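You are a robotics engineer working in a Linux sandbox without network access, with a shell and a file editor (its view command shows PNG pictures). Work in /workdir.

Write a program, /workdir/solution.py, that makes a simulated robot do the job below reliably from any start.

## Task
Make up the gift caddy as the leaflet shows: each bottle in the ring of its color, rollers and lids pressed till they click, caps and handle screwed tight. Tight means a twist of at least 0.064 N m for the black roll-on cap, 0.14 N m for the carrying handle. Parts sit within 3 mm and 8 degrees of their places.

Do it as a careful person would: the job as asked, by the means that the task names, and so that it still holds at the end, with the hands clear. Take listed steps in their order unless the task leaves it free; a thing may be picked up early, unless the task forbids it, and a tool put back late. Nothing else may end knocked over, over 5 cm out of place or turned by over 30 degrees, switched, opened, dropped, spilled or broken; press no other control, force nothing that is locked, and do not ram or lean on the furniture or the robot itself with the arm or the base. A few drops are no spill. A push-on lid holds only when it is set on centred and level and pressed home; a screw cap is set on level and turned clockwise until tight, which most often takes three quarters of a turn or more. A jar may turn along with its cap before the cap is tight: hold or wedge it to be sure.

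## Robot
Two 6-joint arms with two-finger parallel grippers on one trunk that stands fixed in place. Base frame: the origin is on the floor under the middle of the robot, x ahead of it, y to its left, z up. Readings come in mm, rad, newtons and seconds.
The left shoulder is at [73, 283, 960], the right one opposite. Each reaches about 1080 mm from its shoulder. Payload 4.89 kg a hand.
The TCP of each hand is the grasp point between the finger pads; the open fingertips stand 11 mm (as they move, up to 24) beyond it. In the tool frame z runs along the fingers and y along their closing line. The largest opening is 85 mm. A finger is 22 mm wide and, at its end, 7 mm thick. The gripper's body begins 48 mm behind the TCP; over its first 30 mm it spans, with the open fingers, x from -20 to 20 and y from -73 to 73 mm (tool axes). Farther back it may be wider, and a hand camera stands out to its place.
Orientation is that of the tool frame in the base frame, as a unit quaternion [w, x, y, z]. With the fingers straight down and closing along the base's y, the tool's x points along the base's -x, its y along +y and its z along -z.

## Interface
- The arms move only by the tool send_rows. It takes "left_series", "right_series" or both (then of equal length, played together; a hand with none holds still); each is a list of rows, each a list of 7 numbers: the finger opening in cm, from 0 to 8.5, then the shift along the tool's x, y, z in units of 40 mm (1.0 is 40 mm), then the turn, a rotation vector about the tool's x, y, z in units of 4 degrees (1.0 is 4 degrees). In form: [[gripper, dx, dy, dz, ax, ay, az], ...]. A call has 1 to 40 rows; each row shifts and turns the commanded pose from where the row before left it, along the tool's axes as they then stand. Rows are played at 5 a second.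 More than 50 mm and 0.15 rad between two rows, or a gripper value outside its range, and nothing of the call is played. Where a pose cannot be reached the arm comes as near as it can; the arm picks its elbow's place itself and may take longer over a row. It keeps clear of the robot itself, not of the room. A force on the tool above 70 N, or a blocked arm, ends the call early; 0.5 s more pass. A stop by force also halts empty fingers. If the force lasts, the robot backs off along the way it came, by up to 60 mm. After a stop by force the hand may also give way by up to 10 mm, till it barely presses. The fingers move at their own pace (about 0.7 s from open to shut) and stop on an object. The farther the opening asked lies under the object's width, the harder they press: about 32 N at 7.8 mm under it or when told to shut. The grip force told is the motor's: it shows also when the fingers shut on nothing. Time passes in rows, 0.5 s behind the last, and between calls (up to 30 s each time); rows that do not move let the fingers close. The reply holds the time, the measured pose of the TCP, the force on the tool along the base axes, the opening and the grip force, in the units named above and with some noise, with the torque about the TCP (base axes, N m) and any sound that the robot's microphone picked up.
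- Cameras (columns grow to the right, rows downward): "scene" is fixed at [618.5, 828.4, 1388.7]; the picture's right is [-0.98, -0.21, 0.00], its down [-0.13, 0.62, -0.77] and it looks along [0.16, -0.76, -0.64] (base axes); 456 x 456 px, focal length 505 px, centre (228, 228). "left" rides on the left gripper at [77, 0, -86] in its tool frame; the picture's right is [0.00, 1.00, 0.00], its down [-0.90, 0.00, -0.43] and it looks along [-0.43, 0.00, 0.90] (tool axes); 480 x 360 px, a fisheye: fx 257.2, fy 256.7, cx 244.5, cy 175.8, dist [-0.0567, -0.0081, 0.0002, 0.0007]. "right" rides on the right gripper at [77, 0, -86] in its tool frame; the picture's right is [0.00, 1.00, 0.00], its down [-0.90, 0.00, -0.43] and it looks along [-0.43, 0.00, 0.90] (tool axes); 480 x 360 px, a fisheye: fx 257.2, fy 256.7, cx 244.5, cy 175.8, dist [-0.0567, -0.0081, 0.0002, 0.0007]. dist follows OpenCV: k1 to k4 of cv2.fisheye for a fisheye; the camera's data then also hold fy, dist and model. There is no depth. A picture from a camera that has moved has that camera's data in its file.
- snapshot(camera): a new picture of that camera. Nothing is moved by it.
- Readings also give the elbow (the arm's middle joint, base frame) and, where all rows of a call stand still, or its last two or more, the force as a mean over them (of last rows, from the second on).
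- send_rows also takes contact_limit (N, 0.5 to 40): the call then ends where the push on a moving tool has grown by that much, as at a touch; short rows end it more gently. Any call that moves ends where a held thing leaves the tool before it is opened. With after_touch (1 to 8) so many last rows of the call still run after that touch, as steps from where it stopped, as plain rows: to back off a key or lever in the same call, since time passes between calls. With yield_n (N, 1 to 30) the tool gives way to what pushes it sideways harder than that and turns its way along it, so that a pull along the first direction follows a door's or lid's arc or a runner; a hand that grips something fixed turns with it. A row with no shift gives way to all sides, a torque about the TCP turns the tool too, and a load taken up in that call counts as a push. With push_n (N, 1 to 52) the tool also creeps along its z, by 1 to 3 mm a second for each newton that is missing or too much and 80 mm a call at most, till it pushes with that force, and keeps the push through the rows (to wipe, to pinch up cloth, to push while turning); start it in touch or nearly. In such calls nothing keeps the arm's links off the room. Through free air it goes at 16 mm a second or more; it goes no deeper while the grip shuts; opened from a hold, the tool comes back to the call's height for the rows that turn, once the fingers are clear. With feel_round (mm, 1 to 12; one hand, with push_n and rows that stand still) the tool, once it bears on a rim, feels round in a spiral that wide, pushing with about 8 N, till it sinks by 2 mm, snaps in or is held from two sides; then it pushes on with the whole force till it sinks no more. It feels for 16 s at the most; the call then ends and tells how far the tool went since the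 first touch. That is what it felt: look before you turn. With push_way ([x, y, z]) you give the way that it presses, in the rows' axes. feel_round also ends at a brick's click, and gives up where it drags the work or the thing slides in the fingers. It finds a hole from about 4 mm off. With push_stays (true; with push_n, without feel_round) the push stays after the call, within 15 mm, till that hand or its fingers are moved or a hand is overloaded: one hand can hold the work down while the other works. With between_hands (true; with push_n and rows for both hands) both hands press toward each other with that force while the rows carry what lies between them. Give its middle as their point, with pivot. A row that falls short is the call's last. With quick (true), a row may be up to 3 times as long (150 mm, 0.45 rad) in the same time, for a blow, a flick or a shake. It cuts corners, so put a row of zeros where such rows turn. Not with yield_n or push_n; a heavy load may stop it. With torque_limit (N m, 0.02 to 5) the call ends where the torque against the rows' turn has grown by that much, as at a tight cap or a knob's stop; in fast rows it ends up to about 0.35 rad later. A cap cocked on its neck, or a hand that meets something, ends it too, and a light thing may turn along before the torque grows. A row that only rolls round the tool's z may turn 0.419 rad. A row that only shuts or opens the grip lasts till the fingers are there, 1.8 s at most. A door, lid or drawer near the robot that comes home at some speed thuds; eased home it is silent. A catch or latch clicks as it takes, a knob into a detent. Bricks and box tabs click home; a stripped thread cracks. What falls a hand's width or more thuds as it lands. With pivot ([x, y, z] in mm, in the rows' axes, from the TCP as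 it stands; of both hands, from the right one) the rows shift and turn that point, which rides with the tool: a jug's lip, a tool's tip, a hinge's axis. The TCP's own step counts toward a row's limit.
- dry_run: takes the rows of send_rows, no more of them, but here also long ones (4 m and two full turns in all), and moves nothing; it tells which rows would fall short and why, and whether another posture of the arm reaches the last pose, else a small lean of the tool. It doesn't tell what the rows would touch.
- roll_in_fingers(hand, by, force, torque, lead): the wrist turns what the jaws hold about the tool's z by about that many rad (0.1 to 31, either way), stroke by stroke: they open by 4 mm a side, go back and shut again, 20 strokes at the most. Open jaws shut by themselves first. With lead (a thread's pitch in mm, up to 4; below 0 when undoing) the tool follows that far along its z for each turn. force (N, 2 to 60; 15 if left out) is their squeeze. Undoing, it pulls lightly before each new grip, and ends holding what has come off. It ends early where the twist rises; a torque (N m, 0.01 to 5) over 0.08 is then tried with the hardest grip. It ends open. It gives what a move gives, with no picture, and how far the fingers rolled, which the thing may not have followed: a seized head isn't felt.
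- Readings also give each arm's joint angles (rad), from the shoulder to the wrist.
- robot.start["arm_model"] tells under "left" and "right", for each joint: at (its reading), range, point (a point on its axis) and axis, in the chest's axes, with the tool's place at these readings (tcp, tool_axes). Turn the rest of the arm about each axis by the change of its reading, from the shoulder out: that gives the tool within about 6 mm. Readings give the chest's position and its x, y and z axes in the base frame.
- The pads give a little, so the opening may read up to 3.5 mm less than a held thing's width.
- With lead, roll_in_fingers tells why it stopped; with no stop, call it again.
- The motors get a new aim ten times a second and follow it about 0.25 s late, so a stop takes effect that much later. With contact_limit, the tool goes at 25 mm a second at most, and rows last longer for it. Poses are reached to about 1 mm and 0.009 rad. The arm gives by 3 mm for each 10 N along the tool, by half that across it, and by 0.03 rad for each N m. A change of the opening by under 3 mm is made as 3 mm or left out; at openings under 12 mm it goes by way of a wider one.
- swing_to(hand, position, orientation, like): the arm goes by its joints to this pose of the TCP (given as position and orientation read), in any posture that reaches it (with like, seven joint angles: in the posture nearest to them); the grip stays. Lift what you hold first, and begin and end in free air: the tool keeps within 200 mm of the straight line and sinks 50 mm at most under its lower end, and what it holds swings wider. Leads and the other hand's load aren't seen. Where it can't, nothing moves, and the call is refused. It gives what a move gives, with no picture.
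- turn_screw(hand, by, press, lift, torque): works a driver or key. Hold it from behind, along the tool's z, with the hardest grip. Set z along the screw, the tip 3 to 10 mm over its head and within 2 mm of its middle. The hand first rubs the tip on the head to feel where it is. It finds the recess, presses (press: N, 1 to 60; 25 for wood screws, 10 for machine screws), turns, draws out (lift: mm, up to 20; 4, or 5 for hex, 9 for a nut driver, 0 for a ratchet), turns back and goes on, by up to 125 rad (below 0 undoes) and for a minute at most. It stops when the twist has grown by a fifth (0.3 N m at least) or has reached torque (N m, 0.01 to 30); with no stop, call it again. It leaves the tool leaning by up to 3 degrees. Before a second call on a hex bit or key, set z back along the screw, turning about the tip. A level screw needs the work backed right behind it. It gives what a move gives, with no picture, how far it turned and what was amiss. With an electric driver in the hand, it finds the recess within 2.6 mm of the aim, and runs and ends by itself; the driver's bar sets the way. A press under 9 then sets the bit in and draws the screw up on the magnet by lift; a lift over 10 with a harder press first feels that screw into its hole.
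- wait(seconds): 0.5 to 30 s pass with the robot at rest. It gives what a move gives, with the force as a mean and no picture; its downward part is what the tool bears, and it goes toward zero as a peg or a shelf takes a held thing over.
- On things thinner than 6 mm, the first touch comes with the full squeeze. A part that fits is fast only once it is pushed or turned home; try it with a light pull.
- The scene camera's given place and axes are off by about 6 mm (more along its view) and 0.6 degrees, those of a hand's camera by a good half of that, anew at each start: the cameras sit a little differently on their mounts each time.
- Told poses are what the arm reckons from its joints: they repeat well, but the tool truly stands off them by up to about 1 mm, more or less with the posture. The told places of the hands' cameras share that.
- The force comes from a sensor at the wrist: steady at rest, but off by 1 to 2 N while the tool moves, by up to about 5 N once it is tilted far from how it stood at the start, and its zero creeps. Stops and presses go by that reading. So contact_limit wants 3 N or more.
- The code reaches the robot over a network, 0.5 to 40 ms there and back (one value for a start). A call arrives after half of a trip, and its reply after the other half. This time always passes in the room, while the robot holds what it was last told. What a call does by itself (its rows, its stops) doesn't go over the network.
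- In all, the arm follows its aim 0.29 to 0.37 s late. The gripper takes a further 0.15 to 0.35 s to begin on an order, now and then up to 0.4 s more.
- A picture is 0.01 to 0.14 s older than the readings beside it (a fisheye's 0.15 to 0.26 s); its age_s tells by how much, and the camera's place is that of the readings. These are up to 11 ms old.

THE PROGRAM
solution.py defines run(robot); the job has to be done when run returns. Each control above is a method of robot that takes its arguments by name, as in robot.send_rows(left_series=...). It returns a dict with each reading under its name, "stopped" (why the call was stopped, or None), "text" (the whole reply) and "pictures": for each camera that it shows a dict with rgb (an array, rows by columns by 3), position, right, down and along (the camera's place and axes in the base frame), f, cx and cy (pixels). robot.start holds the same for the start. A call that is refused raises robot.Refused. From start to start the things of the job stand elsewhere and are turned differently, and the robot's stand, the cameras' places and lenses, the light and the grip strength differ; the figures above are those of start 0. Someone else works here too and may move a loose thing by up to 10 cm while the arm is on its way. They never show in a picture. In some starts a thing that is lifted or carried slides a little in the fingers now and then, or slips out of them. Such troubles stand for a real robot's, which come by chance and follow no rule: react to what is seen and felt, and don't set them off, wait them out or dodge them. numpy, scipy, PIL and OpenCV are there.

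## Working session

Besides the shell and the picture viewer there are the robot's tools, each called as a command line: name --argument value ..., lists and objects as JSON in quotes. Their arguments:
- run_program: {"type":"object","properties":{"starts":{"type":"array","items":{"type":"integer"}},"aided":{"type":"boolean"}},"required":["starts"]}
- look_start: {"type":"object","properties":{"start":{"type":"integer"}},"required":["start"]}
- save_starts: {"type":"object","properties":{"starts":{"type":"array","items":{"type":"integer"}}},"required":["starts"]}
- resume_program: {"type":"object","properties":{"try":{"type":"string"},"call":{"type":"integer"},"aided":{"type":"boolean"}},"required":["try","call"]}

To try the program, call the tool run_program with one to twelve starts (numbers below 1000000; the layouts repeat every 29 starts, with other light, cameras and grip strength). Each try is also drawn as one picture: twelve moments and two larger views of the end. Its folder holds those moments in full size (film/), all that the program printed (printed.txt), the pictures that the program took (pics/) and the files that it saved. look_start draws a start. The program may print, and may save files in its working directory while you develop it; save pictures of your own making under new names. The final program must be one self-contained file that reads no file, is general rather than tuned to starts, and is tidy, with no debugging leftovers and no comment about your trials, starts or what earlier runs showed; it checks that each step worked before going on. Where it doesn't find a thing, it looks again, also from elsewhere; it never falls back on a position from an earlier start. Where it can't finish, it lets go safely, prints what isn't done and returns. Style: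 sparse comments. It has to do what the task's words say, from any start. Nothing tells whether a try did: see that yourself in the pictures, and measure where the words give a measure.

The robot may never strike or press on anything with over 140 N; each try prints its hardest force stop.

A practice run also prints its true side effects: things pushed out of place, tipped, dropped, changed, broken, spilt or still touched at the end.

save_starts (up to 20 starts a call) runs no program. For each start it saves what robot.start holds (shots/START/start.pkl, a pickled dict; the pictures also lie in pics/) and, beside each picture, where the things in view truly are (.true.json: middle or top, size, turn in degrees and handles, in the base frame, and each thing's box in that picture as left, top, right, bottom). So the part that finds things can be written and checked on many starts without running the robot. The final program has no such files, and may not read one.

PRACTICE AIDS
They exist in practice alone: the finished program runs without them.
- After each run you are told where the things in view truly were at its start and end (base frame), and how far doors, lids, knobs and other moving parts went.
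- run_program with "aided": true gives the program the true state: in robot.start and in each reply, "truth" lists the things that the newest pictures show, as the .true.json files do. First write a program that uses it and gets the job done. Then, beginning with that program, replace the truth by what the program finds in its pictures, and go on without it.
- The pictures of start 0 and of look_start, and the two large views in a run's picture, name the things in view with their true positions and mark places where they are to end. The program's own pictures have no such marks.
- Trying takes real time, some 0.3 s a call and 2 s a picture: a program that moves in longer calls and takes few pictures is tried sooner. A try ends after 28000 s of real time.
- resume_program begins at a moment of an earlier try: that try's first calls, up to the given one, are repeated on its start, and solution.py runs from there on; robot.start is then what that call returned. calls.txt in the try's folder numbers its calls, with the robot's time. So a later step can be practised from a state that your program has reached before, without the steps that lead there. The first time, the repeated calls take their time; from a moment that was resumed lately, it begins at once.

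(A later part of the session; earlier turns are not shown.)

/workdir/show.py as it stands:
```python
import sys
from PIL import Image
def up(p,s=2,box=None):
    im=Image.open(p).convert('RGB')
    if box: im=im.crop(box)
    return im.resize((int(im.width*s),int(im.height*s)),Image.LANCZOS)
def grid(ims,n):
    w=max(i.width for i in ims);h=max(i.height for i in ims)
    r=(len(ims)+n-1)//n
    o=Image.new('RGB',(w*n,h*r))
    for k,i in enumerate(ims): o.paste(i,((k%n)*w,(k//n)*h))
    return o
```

```bash
cd /workdir && ls && ls dev src runs | head -100 && wc -l src/* dev/*.py
```

```text
__pycache__
build.py
cal006.pkl
cal1.py
cam.py
collect1.py
dev
ds
pics
prof.py
runs
shots
show.py
solution.py
src
start0
v
xl.py
dev:
boot.py
bundle.py
cal0.pkl
cal0.py
cap4.py
captest.py
closest.py
data.py
e0.log
e1.log
edit.py
evalnet.py
f0.log
f1.log
fake.out
fake.py
fit2.py
fitall.py
fits
fits_a
fits_b
fix1.py
fix2.py
fix3.py
harness.py
label.py
lib.py
meanview.py
mk0.py
mk1.py
mk2.py
net0.pkl
net1.pkl
net2.pkl
plantest.py
refine.py
replay.py
resid.py
review.py
rollerkeys.pkl
showds.py
t1.log
t2.log
topview.py
train.py

runs:
002_start1
004_start1
005_start1
006_start1
007_start1
008_start1
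009_start1
010_start1
011_start1
012_start1
013_start1
014_start1
015_start58
015_start59
015_start60
015_start61
016_start62
016_start63
016_start64
016_start65
016_start66
016_start67
016_start68
016_start69
016_start70
016_start71
016_start72
016_start73
017_start74
017_start75
017_start76
017_start77
017_start78
017_start79
017_start80
017_start81
017_start82
017_start83
017_start84
017_start85
018_start9
019_start9
020_start9
021_start9
022_start9
023_start87
023_start88
024_start100
024_start89
024_start90
024_start91
024_start92
      0 src/__pycache__
    171 src/a_geom.py
    106 src/b_things.py
    325 src/c_vision.py
    311 src/d_plan.py
    133 src/e_robot.py
    195 src/f_scene.py
    622 src/g_job.py
     42 dev/boot.py
     14 dev/bundle.py
     38 dev/cal0.py
     24 dev/cap4.py
     17 dev/captest.py
     13 dev/closest.py
     21 dev/data.py
      4 dev/edit.py
     13 dev/evalnet.py
     64 dev/fake.py
     61 dev/fit2.py
     33 dev/fitall.py
     10 dev/fix1.py
     27 dev/fix2.py
     11 dev/fix3.py
     67 dev/harness.py
    130 dev/label.py
      4 dev/lib.py
     23 dev/meanview.py
     10 dev/mk0.py
      3 dev/mk1.py
    145 dev/mk2.py
     30 dev/plantest.py
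     60 dev/refine.py
     33 dev/replay.py
     22 dev/resid.py
     37 dev/review.py
     13 dev/showds.py
     18 dev/topview.py
     96 dev/train.py
   2946 totalwc: src/__pycache__: Is a directory
```

```bash
cd /workdir/dev && cat mk2.py showds.py
```

```text
# labels for the pictures of aided runs
from refine import *
import replay,copy,time
from replay import load,looks,thing,rgb_of,net
NAMES={'bottle':'bottle','pot':'pot','dipper':'dipper','roller':'roller','cap':'cap','lid':'lid','handle':'handle'}
COL={'lavender':'lavender','tea':'green','rose':'rose','citrus':'citrus'}
def axis_at(t,az): return heading(np.float64(az))*np.sin(rad(t))+UP*np.cos(rad(t))
def to_frame(v,p,R):
    u=copy.copy(v); u.told=((v.told[0]-p)@R,R.T@v.told[1]); return u
def from_frame(t,p,R): return t.moved(p+R@t.p,R@t.R)
def ang(a,b): return np.degrees(np.arccos(np.clip(a@b,-1,1)))
def label_run(run,most=190,verbose=True):
    L=load(run); E=looks(run,L); lay=int(run.split('start')[1])%29; sv=[e for e in L if e['event']=='survey']
    if not sv: return []
    M0=sv[0]['model']; F=pickle.load(open(f'/workdir/dev/fits/{58+lay}.pkl','rb')) if lay<28 else None
    clean=undump(F['things']) if F else []
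    table=F['table'] if F else (round((M0['bounds']['p'][1,0]-M0['bounds']['half'][1,0]-593)/50)*50+593,round((M0['bounds']['p'][2,1]+M0['bounds']['half'][2,1]+643)/50)*50-643)
    grasp=0
    for e in L:
        grasp+=e['event']=='pick'; e['grasp']=grasp
    keep=[]
    for e in E:
        if e['tag']=='survey': e['model']=M0
        e['sig']=np.r_[e['position'],100*np.array(e['along']),e['state'][OTHER[e['hand']]+'_position']]
        if all(o['grasp']!=e['grasp'] or norm(o['sig']-e['sig'])>6 for o in keep): keep.append(e)
    rng=np.random.default_rng(0)
    def worth(e):
        ld=[a[0] for a in e['model']['loads'].values() if a]
        return rng.random()+.6*bool(ld)+.5*any(k in('roller','handle','dipper') for k in ld)+.2*(e['tag']=='survey')+.3*(e['tag']=='screw')
    ids=sorted(np.argsort([-worth(e) for e in keep])[:most]); E=[keep[i] for i in ids]
    V=[]; clusters=[]; caddy=thing(M0['caddy'])
    fixed=[t for t in clean if t.kind not in PARTS and t.kind!='caddy'] or [*map(thing,M0['boards']),thing(M0['leaflet'])]
    for e in E:
        e['rgb']=rgb_of(e); v=View(e,Thing('mount',*M0['mounts'][e['hand']]),segment(e['rgb'],net())); V.append(v); m=e['model']; st=e['state']
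        v.img=(np.sqrt(cv2.GaussianBlur(e['rgb'].astype(np.float32),(0,0),.5)/255+.01)*1.5).astype(np.float16)
        e['tool']={h:pose_of(st,h) for h in HANDS}; items=[]; c=thing(m['caddy'])
        tc=[t for t in e['truth'] if 'caddy' in t['name']]; e['bad']=False
        def fits(c): return norm(c.p[:2]-tc[0]['centre'][:2])<2.2 and abs((np.degrees(azimuth(c.R[:,0]))-tc[0]['yaw']+180)%360-180)<1.3
        if not tc or fits(c): caddy=c if tc else caddy
        elif not fits(caddy): caddy=Thing('caddy',[*tc[0]['centre'][:2],740],turn(UP*rad(tc[0]['yaw'])))
        e['caddy']=caddy=caddy.moved([*caddy.p[:2],740],caddy.R)
        loads={h:from_frame(thing(a),*e['tool'][h]) for h,a in m['loads'].items() if a and st[h+'_grasp_force']>8}
        sc=Scene(0); sc.caddy=caddy; sc.seated={Site(*k):x for k,x in m['seated'].items()}
        model=[(t,h) for h,t in loads.items()]+[(thing(a),None) for a in m['loose']]+[(sc.seat(k),None) for k in sc.seated]
        for t in e['truth']:
            k=t['name'].split()[-1]
            if k not in PARTS: continue
            it=dict(kind=k,c=np.array(t['centre']),tilt=t['tilt'],yaw=t['yaw'],colour=COL.get(t['name'].split()[0]) if k=='bottle' else None,hand=None,guess=None,true=True)
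            near=[x for x in model if x[0].kind==k and norm(x[0].middle-it['c'])<(14+LENGTH[k]/4 if x[1] else 9)]
            if near: x=min(near,key=lambda x:norm(x[0].middle-it['c'])); model.remove(x); it['guess'],it['hand']=x
            items.append(it)
        for t,h in model:
            if sum(i['kind']==t.kind for i in items)<COUNT[t.kind]:
                items.append(dict(kind=t.kind,c=t.middle,tilt=tilt(t),yaw=None,colour=t.colour if t.kind=='bottle' else None,hand=h,guess=t,true=False,cut=len(e['truth'])>=16 and t.kind in('cap','lid','handle')))
        for it in items:
            p,R=it['frame']=e['tool'][it['hand']] if it['hand'] else (np.zeros(3),np.eye(3)); it['lc']=(it['c']-p)@R; it['e']=e; it['v']=v
            for C in clusters:
                a=C[0]
                if a['kind']==it['kind'] and a['hand']==it['hand'] and norm(np.mean([x['lc'] for x in C[-5:]],0)-it['lc'])<(2.6 if it['hand'] else 1.5) and (a['e']['grasp']==e['grasp'] if it['hand'] else abs(a['tilt']-it['tilt'])<4 and (it['tilt']<5 or it['tilt']>175 or not(a['true'] and it['true']) or abs((a['yaw']-it['yaw']+180)%360-180)<5)):
                    C.append(it); break
            else: clusters.append([it])
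        e['items']=items
    def compose(e):
        return [e['caddy'],*fixed,*[it['thing'] for it in e['items'] if it.get('thing')]]
    # first poses
    for C in clusters:
        a=([x for x in C if x['true']] or C)[0]; k=a['kind']; T=[x for x in C if x['true']] or C; c=np.mean([x['lc'] for x in T],0); R=a['frame'][1]
        same=[t for t in clean if t.kind==k and not a['hand'] and norm(t.middle-c)<(1.6 if a['true'] else 5) and (abs(tilt(t)-a['tilt'])<7 or not a['true'])]
        if same and a['true'] and 80<a['tilt']<100 and abs(np.sin(azimuth(same[0].axis)-rad(a['yaw'])))<.97: same=[]
        if same: opts=[same[0].moved(same[0].p,same[0].R)]
        elif not a['true']: opts=[cand(k,c,a['guess'].axis@R)]
        elif a['tilt']<1.5 and not a['hand'] or a['tilt']>178.5: opts=[cand(k,c,axis_at(180*(a['tilt']>90),0)@R)]
        else:
            A=[axis_at(a['tilt'],z)@R for z in (rad(a['yaw'])+np.array([1,-1])*np.pi/2 if abs(a['tilt']-90)<3 else np.arange(72)*np.pi/36)]
            miss=[np.sqrt(np.mean([(ang(x['frame'][1]@u,UP)-x['tilt'])**2 for x in T]))+(a['hand'] is not None)*(max(abs(u[1])-.03,0)*20*(abs(a['guess'].axis@R[:,1])<.1)+.03*ang(u,a['guess'].axis@R)) for u in A]
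            opts=[]
            for i in np.argsort(miss):
                if miss[i]<min(miss)+2.5 and all(ang(A[i],o.axis)>14 for o in opts): opts.append(cand(k,c,A[i]))
        if a['hand'] and abs(opts[0].axis[1])<.1:
            for o in opts: o.p[1]-=o.middle[1]
        C[0]['opts']=opts; C[0]['clean']=bool(same); C[0]['c0']=c
        for x in C: x['thing']=from_frame(opts[0],*x['frame']); x['thing'].colour=x['colour']
    # cameras, by what stands still
    for e,v in zip(E,V):
        still=[t for t in [e['caddy'],*fixed,*[it['thing'] for it in e['items'] if not it['hand'] and it['kind'] in('pot','lid','cap','bottle')]] if t.kind!='leaflet' and dot(unit(t.middle-v.eye),v.axes[:,2])>.4]
        old=v.eye,v.axes; m0=v.mount; v.mount=m0.moved(m0.p,m0.R); still=[t.moved(t.p,t.R) for t in still]
        adjust({v.mount:slack(.5,.002),**{t:slack((.4,.4,.05),1e-4,.004) for t in still}},[(t,v) for t in still],(4,3,2))
        dR=v.axes@old[1].T; p,R=e['tool'][e['hand']]; e['tool'][e['hand']]=(v.eye+dR@(p-old[0]),dR@R); e['shift']=v.eye-old[0]
        for it in e['items']:
            if it['hand']: it['frame']=e['tool'][it['hand']]
        e['things']={id(t):t for t in still}
    def occlude(e,v):
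        C=Canvas(v)
        for t in compose(e):
            for P in SHAPES[t.kind][0].pieces: C.draw(P,t.p,t.R,1)
        v.depth=C.z.astype(np.float16); C.c[:]=0
        for h in HANDS:
            for P in gripper(min(max(e['state'][h+'_gripper_width'],0),85.3)): C.draw(P,*e['tool'][h],2,cache=False)
        v.robot=cv2.dilate((C.c==2).astype(np.uint8),np.ones((5,5)))>0
    for e,v in zip(E,V): occlude(e,v)
    class W:
        def __init__(s,v): s.__dict__=dict(v.__dict__); s.img=v.img.astype(np.float32); s.depth=v.depth.astype(np.float32)
    WV=type('WV',(W,View),{})
    for C in clusters:
        a=C[0]; k=a['kind']; true=any(x['true'] for x in C)
        vs=[WV(u) for u in near_views(a['opts'][0],[to_frame(x['v'],*x['frame']) for x in C if not a['hand'] or x['e']['hand']==a['hand']],8)]
        if a['hand']: vs=vs[:4]
        best=a['opts'][0]; a['score']=None
        if vs:
            level=not a['hand'] and (abs(best.axis[2])>.9999 or abs(best.axis[2])<.02)
            prior=slack((.9,.3,.9) if a['hand'] else .15 if a['clean'] else .3 if true else 1,(1e-3 if level else .006 if a['clean'] else .012 if LENGTH[k]>60 else .03),.03 if level else None)/4*len(vs)
            opts=[pfit(o,vs,prior*(1 if len(a['opts'])==1 else np.r_[1,1,1,.3,.3,.3]),(4,3,2,2,1.5)) for o in a['opts'][:10]]
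            best=max(opts,key=lambda o:pscore(o,vs)+(len(opts)>1)*.5*merit(o,vs)+.03*(o is opts[0])); a['score']=pscore(best,vs); a['agree']=agreement(best,vs)
        a['best']=best
        for x in C:
            t=x['thing']=from_frame(best,*x['frame']); t.colour=x['colour']; x['cluster']=a
            if x['hand'] and x['hand']!=x['e']['hand'] and near_views(t,[x['v']]): pfit(t,[WV(x['v'])],slack(.5,.004),(3,2,2,1.5)); x['moved']=t.middle-from_frame(best,*x['frame']).middle
    out=[]
    for e,v in zip(E,V):
        off=set()
        for it in e['items']:
            t=it['thing']; a=it['cluster']
            if not it['true']:
                if not it['cut']:
                    C=Canvas(v); [C.draw(P,t.p,t.R,1) for P in SHAPES[t.kind][0].pieces]; n=((C.c>0)&(C.z<v.depth+1)&~v.robot).sum()
                    if n>400: it['thing']=None; off.add(t.kind)
                elif not a['clean'] and a['score'] is not None and a['score']<.12 and a['agree']<.3: off.add(t.kind); e['bad']=bool(it['hand'])
        off|={k for k in('cap','lid','handle') if len(e['truth'])>=16 and sum(i['kind']==k for i in e['items'])<COUNT[k]}
        h=e['hand']; o=OTHER[h]; far=e['tool'][o]; mv=[it['moved'] for it in e['items'] if 'moved' in it]
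        code=render(e,v,compose(e),table,own=e['tool'][h],far=(far[0]+sum(mv),far[1]))
        e['code']=code; e['off']=tuple(off); v.img=v.depth=v.robot=v.maps=None
        if not e['bad']: out.append(e)
    if verbose: print(run,len(out),'pictures; shift rms',np.std([e['shift'] for e in E],0).round(2),'off',sum(bool(e['off']) for e in out),'held',' '.join('%s%.2f'%(C[0]['kind'][0],C[0]['score'] or 0) for C in clusters if C[0]['hand']),flush=True)
    for e,v in zip(E,V): e['view']=v
    return out
def weight(e):
    ld=[a[0] for a in e['model']['loads'].values() if a]; return 1+.5*bool(ld)+.7*any(k in('roller','handle') for k in ld)
if __name__=='__main__':
    if os.environ.get('NET'): net(os.environ['NET'])
    for run in sys.argv[2:]:
        t=time.time(); out=label_run(run)
        if out:
            pack(f'/workdir/ds/{sys.argv[1]}/{run}',[(e['rgb'],e['code'],e['off'],weight(e)) for e in out])
            pickle.dump([dict(file=e['file'],tag=e['tag'],hand=e['hand'],view=(e['view'].told,e['view'].mount.p,e['view'].mount.R),tool=e['tool'],caddy=dump([e['caddy']])[0],things=[(*dump([i['thing']])[0],i['hand'],i['true']) for i in e['items'] if i['thing']]) for e in out],open(f'/workdir/ds/{sys.argv[1]}/{run}.info','wb'))
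        print('%.0fs'%(time.time()-t),flush=True)
# python showds.py dir/run cond n cols
from label import *
from show import grid
f='/workdir/ds/'+sys.argv[1]; A=np.load(f+'.npy',mmap_mode='r'); meta=pickle.load(open(f+'.pkl','rb')); info=pickle.load(open(f+'.info','rb'))
cond=eval('lambda tag,own,far,kinds:'+sys.argv[2]); ims=[]
I=[i for i,x in enumerate(info) if cond(x['tag'],[t[0] for t in x['things'] if t[4]==x['hand']],[t[0] for t in x['things'] if t[4]==OTHER[x['hand']]],None)]
n=int(sys.argv[3]); I=[I[int(k)] for k in np.linspace(0,len(I)-1,min(n,len(I)))]
for i in I:
    a=np.array(A[i]); m=meta[i]; lut=(m['y'].astype(np.int64)<<np.arange(NC)).sum(1)|np.where(m['wt'].max(1)==0,IGN,0)
    im=overlay(np.ascontiguousarray(a[...,:3]),lut[a[...,3]].astype(np.int32),2,skip=('table',))
    im=im[90:570,240:720] if len(sys.argv)<6 else im
    im=np.ascontiguousarray(im); cv2.putText(im,str(i),(2,14),0,.5,(255,255,255),1); ims.append(Image.fromarray(im))
grid(ims,int(sys.argv[4])).save('/workdir/v/a.png')
```

```bash
cd /workdir/dev && export OPENBLAS_NUM_THREADS=1 && python showds.py b/024_start90 "own" 8 4 && cat ../src/a_geom.py ../src/b_things.py
```

```text
"""Makes up the gift caddy: bottles, rollers, caps, pots, lids, dipper, handle.

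Lengths are in mm, angles in rad. Every part is a solid of revolution, and its pose is
its foot (the middle of its lower end) and its axis.
"""
import base64
import io
import itertools
import lzma
from collections import Counter, namedtuple
from contextlib import suppress
from functools import lru_cache

import cv2
import numpy as np
from numpy.lib.stride_tricks import sliding_window_view
from scipy.linalg import block_diag
from scipy.spatial.distance import cdist
from scipy.spatial.transform import Rotation

UP = np.array([0.0, 0.0, 1.0])
HANDS = ("left", "right")
SIDE = {"left": 1, "right": -1}
OTHER = {"left": "right", "right": "left"}
rad = np.radians


class Trouble(Exception):
    """A step did not work; the job looks again and goes on."""


class CaddyMoved(Trouble):
    def __str__(self):
        return "the caddy is not where it was"


def norm(v):
    return np.linalg.norm(v, axis=-1)


def unit(v):
    v = np.asarray(v, float)
    return v / (norm(v)[..., None] + 1e-12)


def dot(a, b):
    return (a * b).sum(-1)


def turn(vector):
    return Rotation.from_rotvec(vector).as_matrix()


def turn_of(matrix):
    return Rotation.from_matrix(matrix).as_rotvec()


def heading(yaw):
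    return np.stack([np.cos(yaw), np.sin(yaw), np.zeros_like(yaw)], -1)


def across(axis):
    """Two unit vectors square to the axis; the first is level."""
    first = unit(np.cross(UP, axis)) if abs(axis[2]) < 0.999 else unit(np.cross(axis, [1.0, 0, 0]))
    return first, np.cross(axis, first)


def downward(yaw=0.0, pitch=0.0):
    """Fingers down, then pitched forward, then turned about the vertical."""
    return turn(UP * yaw) @ turn([0, -pitch, 0]) @ np.diag([-1.0, 1, -1])


# ---------------------------------------------------------------- the robot's body

UPPER_ARM, FOREARM, WRIST_LINK, WRIST_OFFSET, TOOL_LENGTH = 425.0, 392.0, 100.0, 134.0, 242.0
JOINT_LOW = np.array([-2.9, -1.6, 0.16, -1.05, 0.2, -2.98])
JOINT_HIGH = np.array([2.9, 1.88, 2.75, 4.65, 2.9, 2.98])
CAMERA_AT = np.array([77.0, 0.0, -86.0])
CAMERA_LEAN = rad(25.6)
PAD_LENGTH, PAD_HALF_WIDTH = 37.5, 11.0
BODY_BALLS = 9


def fingertip(opening):
    """How far the fingertips stand beyond the TCP."""
    return np.sqrt(57.5 ** 2 - (opening / 2 - 5.7) ** 2) - 32.8


@lru_cache(256)
def hand_balls(opening):
    """Balls (x, y, z, radius) in the tool frame that cover the hand."""
    half, tip = opening / 2, fingertip(opening)
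    finger = [(x, half + y, tip - t, 1.0) for x in (-10, 0, 10) for y in (1, 6) for t in (1, 7, 15, 25, 36)]
    finger += [(x * w, half + y, tip - t, r) for x in (-1, 1)
               for w, y, t, r in ((4, 9.5, 9, 4), (4, 11, 18, 6), (4, 14, 28, 8), (8, 11, 44, 9), (5, 22, 40, 7))]
    swing = 0.58 - np.arcsin((half - 5.7) / 57.5)
    knuckle = np.array([30.6 + 32.5 * np.cos(swing), -83.3 + 32.5 * np.sin(swing)])
    for f in (0, 0.33, 0.67, 1):
        y, z = knuckle * f + np.array([half + 25, tip - 50]) * (1 - f)
        finger += [(x, y, z, 9.5) for x in (-6, 6)]
    finger += [(x, half / 2 + 10, tip / 2 - 60, 9) for x in (-11, 11)]
    finger += [(0, 10, -62, 17), (0, 26, -80, 19), (0, 44, -82, 10)]
    finger += [(-47, 7, z, 15) for z in (-92, -108)]
    body = [(0, 0, z, 45) for z in (-122, -142, -165, -190, -215)] + [(0, 0, -242, 49), (0, 0, -260, 49)]
    body += [(55, 0, -113, 14), (80, 0, -99, 23)]
    finger = np.array(finger)
    return np.vstack([finger, finger * [1, -1, 1, 1], body])


def carry(balls, p, R):
    """Balls given in the tool frame, at one or many poses."""
    centres = np.asarray(p)[..., None, :] + balls[:, :3] @ np.swapaxes(R, -1, -2)
    return np.concatenate([centres, np.broadcast_to(balls[:, 3:], centres.shape[:-1] + (1,))], -1)


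def gap(balls, others):
    return (cdist(balls[:, :3], others[:, :3]) - balls[:, 3:] - others[:, 3]).min()


class Arm:
    def __init__(self, start, hand):
        self.side = SIDE[hand]
        self.base = np.add(start["arm_model"][hand]["point"][0], np.round(start["chest position"]))

    def joints(self, p, R):
        """Joint angles for tool poses, and how far inside the joints' ranges they lie."""
        s, z = self.side, R[..., 2]
        wrist = p - TOOL_LENGTH * z - self.base
        out = np.sqrt(np.maximum(norm(wrist[..., :2]) ** 2 - WRIST_OFFSET ** 2, 1))
        pan = np.arctan2(wrist[..., 1], wrist[..., 0]) + s * np.arctan2(WRIST_OFFSET, out)
        ahead, aside = heading(pan), heading(pan + np.pi / 2)
        link = unit(np.cross(z, aside))
        dip = np.arctan2(-link[..., 2], dot(link, ahead))
        a, b = out - WRIST_LINK * np.cos(dip), wrist[..., 2] + WRIST_LINK * np.sin(dip)
        bend = (a * a + b * b - UPPER_ARM ** 2 - FOREARM ** 2) / (2 * UPPER_ARM * FOREARM)
        elbow = np.arccos(np.clip(bend, -1, 1))
        lift = np.arctan2(a, b) - np.arctan2(FOREARM * np.sin(elbow), UPPER_ARM + FOREARM * np.cos(elbow))
        q = np.stack([-s * pan, lift, elbow, (lift + elbow - dip + 1.3) % (2 * np.pi) - 1.3,
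                      np.arccos(np.clip(-s * dot(z, aside), -1, 1)),
                      s * np.arctan2(dot(np.cross(link, R[..., 0]), z), -dot(link, R[..., 0]))], -1)
        camera = p + R @ hand_balls(0)[-1, :3]
        forearm = self.balls(q)[..., 3:-3, :]
        free = (norm(forearm[..., :3] - camera[..., None, :]) - forearm[..., 3]).min(-1) - hand_balls(0)[-1, 3]
        return q, np.minimum(np.minimum(q - JOINT_LOW, JOINT_HIGH - q).min(-1), free / 100)

    def _chain(self, q):
        ahead, aside = heading(-self.side * q[..., 0]), heading(np.pi / 2 - self.side * q[..., 0])

        def along(angle):
            return np.sin(angle)[..., None] * ahead + np.cos(angle)[..., None] * UP

        elbow = self.base + UPPER_ARM * along(q[..., 1])
        end = elbow + FOREARM * along(q[..., 1] + q[..., 2])
        return elbow, end, along(q[..., 1] + q[..., 2] - q[..., 3] + np.pi / 2), -self.side * aside

    def pose(self, q):
        _, end, link, inward = self._chain(q)
        z = np.sin(q[..., 4:5]) * self.side * np.cross(link, inward) + np.cos(q[..., 4:5]) * inward
        x = self.side * np.sin(q[..., 5:]) * np.cross(z, link) - np.cos(q[..., 5:]) * link
        p = end + WRIST_OFFSET * inward + WRIST_LINK * link + TOOL_LENGTH * z
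        return p, np.stack([x, np.cross(z, x), z], -1)

    def balls(self, q):
        elbow, end, link, inward = self._chain(q)
        balls = [(end + inward * WRIST_OFFSET + link * t, 49) for t in (-15, 15, 50)]
        balls += [(end + inward * t, 49) for t in (-20, 20, 60, 95)]
        balls += [(end + (elbow - end) * t + inward * 7, 51) for t in np.arange(0.1, 0.95, 0.1)]
        balls += [(elbow + inward * t, 67) for t in (0, 70, 140)]
        return np.stack([np.concatenate([c, np.full(c.shape[:-1] + (1,), r)], -1) for c, r in balls], -2)


# ---------------------------------------------------------------- the things

TABLE = 740.0
COLOURS = ("lavender", "green", "rose", "citrus")
PARTS = ("bottle", "roller", "cap", "pot", "lid", "dipper", "handle")
CHANNELS = PARTS + ("robot", "caddy", "stand", "board", "leaflet", "table", "face", "hollow") + COLOURS

# The convex sections of each part, as (height, radius) pairs.
PROFILES = {
    "bottle": [[(0, 13), (57, 13), (62, 8)], [(62, 8), (74, 8)]],
    "roller": [[(0, 5.8), (8, 5.8)], [(8, 8), (17.5, 8), (21, 3.6), (22, 1.5)]],
    "cap": [[(0, 12.7), (31, 12.7)]],
    "pot": [[(0, 22), (35, 22)]],
    "lid": [[(0, 24.5), (12, 24.5)]],
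    "dipper": [[(0, 4.6), (62, 4.6)], [(62, 6), (63.5, 11), (84.5, 11), (89, 3)]],
    "handle": [[(0, 3.9), (10, 3.9)], [(10, 8.5), (14, 8.5), (17, 6)], [(17, 6), (112, 6)],
               [(112, 7), (118, 15), (131, 15), (135, 10)]],
}
LENGTH = {kind: sections[-1][-1][0] for kind, sections in PROFILES.items()}
RADIUS = {kind: max(r for section in sections for _, r in section) for kind, sections in PROFILES.items()}

CADDY_SIZE, BOARD_SIZE = (115, 78, 24.8), (120, 114, 10)
RINGS = [(x, 46) for x in (-84, -28, 28, 84)]
WELLS = [(x, -46) for x in (-72, 0, 72)]
DIPPER_HOLE, INSERT = (92, -3), (0, 0)
HOLES = [(at, 13.55) for at in RINGS] + [(at, 22.5) for at in WELLS] + [(DIPPER_HOLE, 5), (INSERT, 4)]
# The stands on the two boards: place, radius and height.
STANDS = {
    "bottle board": [((x, y), r, h) for x, r, h in ((-75, 11, 12), (78, 17.5, 6)) for y in (-84, -28, 28, 84)],
    "pot board": [((85, 50), 12.5, 28), ((85, -50), 13, 20)],
}
LEAFLET = [(0, 0), (141, 266), (190, 0)]
LEAFLET_HALF_WIDTH = 210

# What the net marks in one channel: a union of convex pieces. A flat one shows from the side it faces.
Patch = namedtuple("Patch", "channel pieces facing inner")


def patch(channel, pieces, facing=0):
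    pieces = [np.array(piece, float) for piece in pieces]
    mixes = [np.random.default_rng(0).dirichlet(np.full(len(piece), 2.0 / len(piece)), 12) for piece in pieces]
    return Patch(channel, pieces, facing, np.vstack([mix @ piece for mix, piece in zip(mixes, pieces)]))


def lathe(section, at=(0, 0)):
    spokes = heading(np.arange(24) * np.pi / 12) * 1.005
    return np.vstack([spokes * radius + [*at, height] for height, radius in section])


def block(x, y, *heights):
    return list(itertools.product((-x, x), (-y, y), heights))


def disc(channel, height, radius, facing=1):
    return patch(channel, [lathe([(height, radius)])], facing)


SHAPES = {kind: [patch(kind, map(lathe, sections))] for kind, sections in PROFILES.items()}
SHAPES["bottle"] += [patch("colour", [lathe([(19.5, 13), (53, 13)])]), disc("face", 74, 8)]
SHAPES["roller"] += [patch("face", [lathe([(18.5, 5), (21, 3.6), (22, 1.5)])], 1), disc("hollow", 0, 5.8, -1)]
SHAPES["cap"] += [disc("face", 31, 12.7), disc("hollow", 0, 10, -1)]
SHAPES["pot"] += [disc("hollow", 35, 20)]
SHAPES["lid"] += [disc("face", 12, 24.5), disc("hollow", 0, 22.5, -1)]
SHAPES["caddy"] = [
    patch("caddy", [block(*CADDY_SIZE, 0)]), patch("face", [block(*CADDY_SIZE)], 1),
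    patch("colour", [lathe([(CADDY_SIZE[2], 19.5)], at) for at in RINGS], 1),
    patch("hollow", [lathe([(CADDY_SIZE[2], radius)], at) for at, radius in HOLES], 1)]
SHAPES.update({name: [
    patch("board", [block(*BOARD_SIZE, 0)]),
    patch("stand", [lathe([(BOARD_SIZE[2], r), (BOARD_SIZE[2] + h, r)], at) for at, r, h in stands])]
    for name, stands in STANDS.items()})
SHAPES["leaflet"] = [patch("leaflet", [[(x, y * LEAFLET_HALF_WIDTH, z) for x, z in LEAFLET for y in (-1, 1)]])]
SHAPES["pad"] = [patch("face", [block(PAD_HALF_WIDTH, PAD_LENGTH / 2, 0)], 1)]


def upright(axis):
    return np.column_stack([*across(axis), axis])


class Thing:
    def __init__(self, kind, p, R, colour=None, hidden_below=0.0):
        self.kind, self.p, self.R = kind, np.array(p, float), R
        self.colour, self.hidden_below = colour, hidden_below

    def moved(self, p, R):
        return Thing(self.kind, p, R, self.colour)

    def at(self, local):
        return self.p + np.asarray(local, float) @ self.R.T

    def local(self, points):
        return (points - self.p) @ self.R

    @property
    def axis(self):
        return self.R[:, 2]

    @property
    def middle(self):
        return self.p + self.axis * LENGTH.get(self.kind, 0) / 2


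def pads(p, R, opening):
    """The inner faces of the two finger pads."""
    return [Thing("pad", p + R @ [0, side * opening / 2, fingertip(opening) - PAD_LENGTH / 2],
                  R @ turn([side * np.pi / 2, 0, 0])) for side in (-1, 1)]
```

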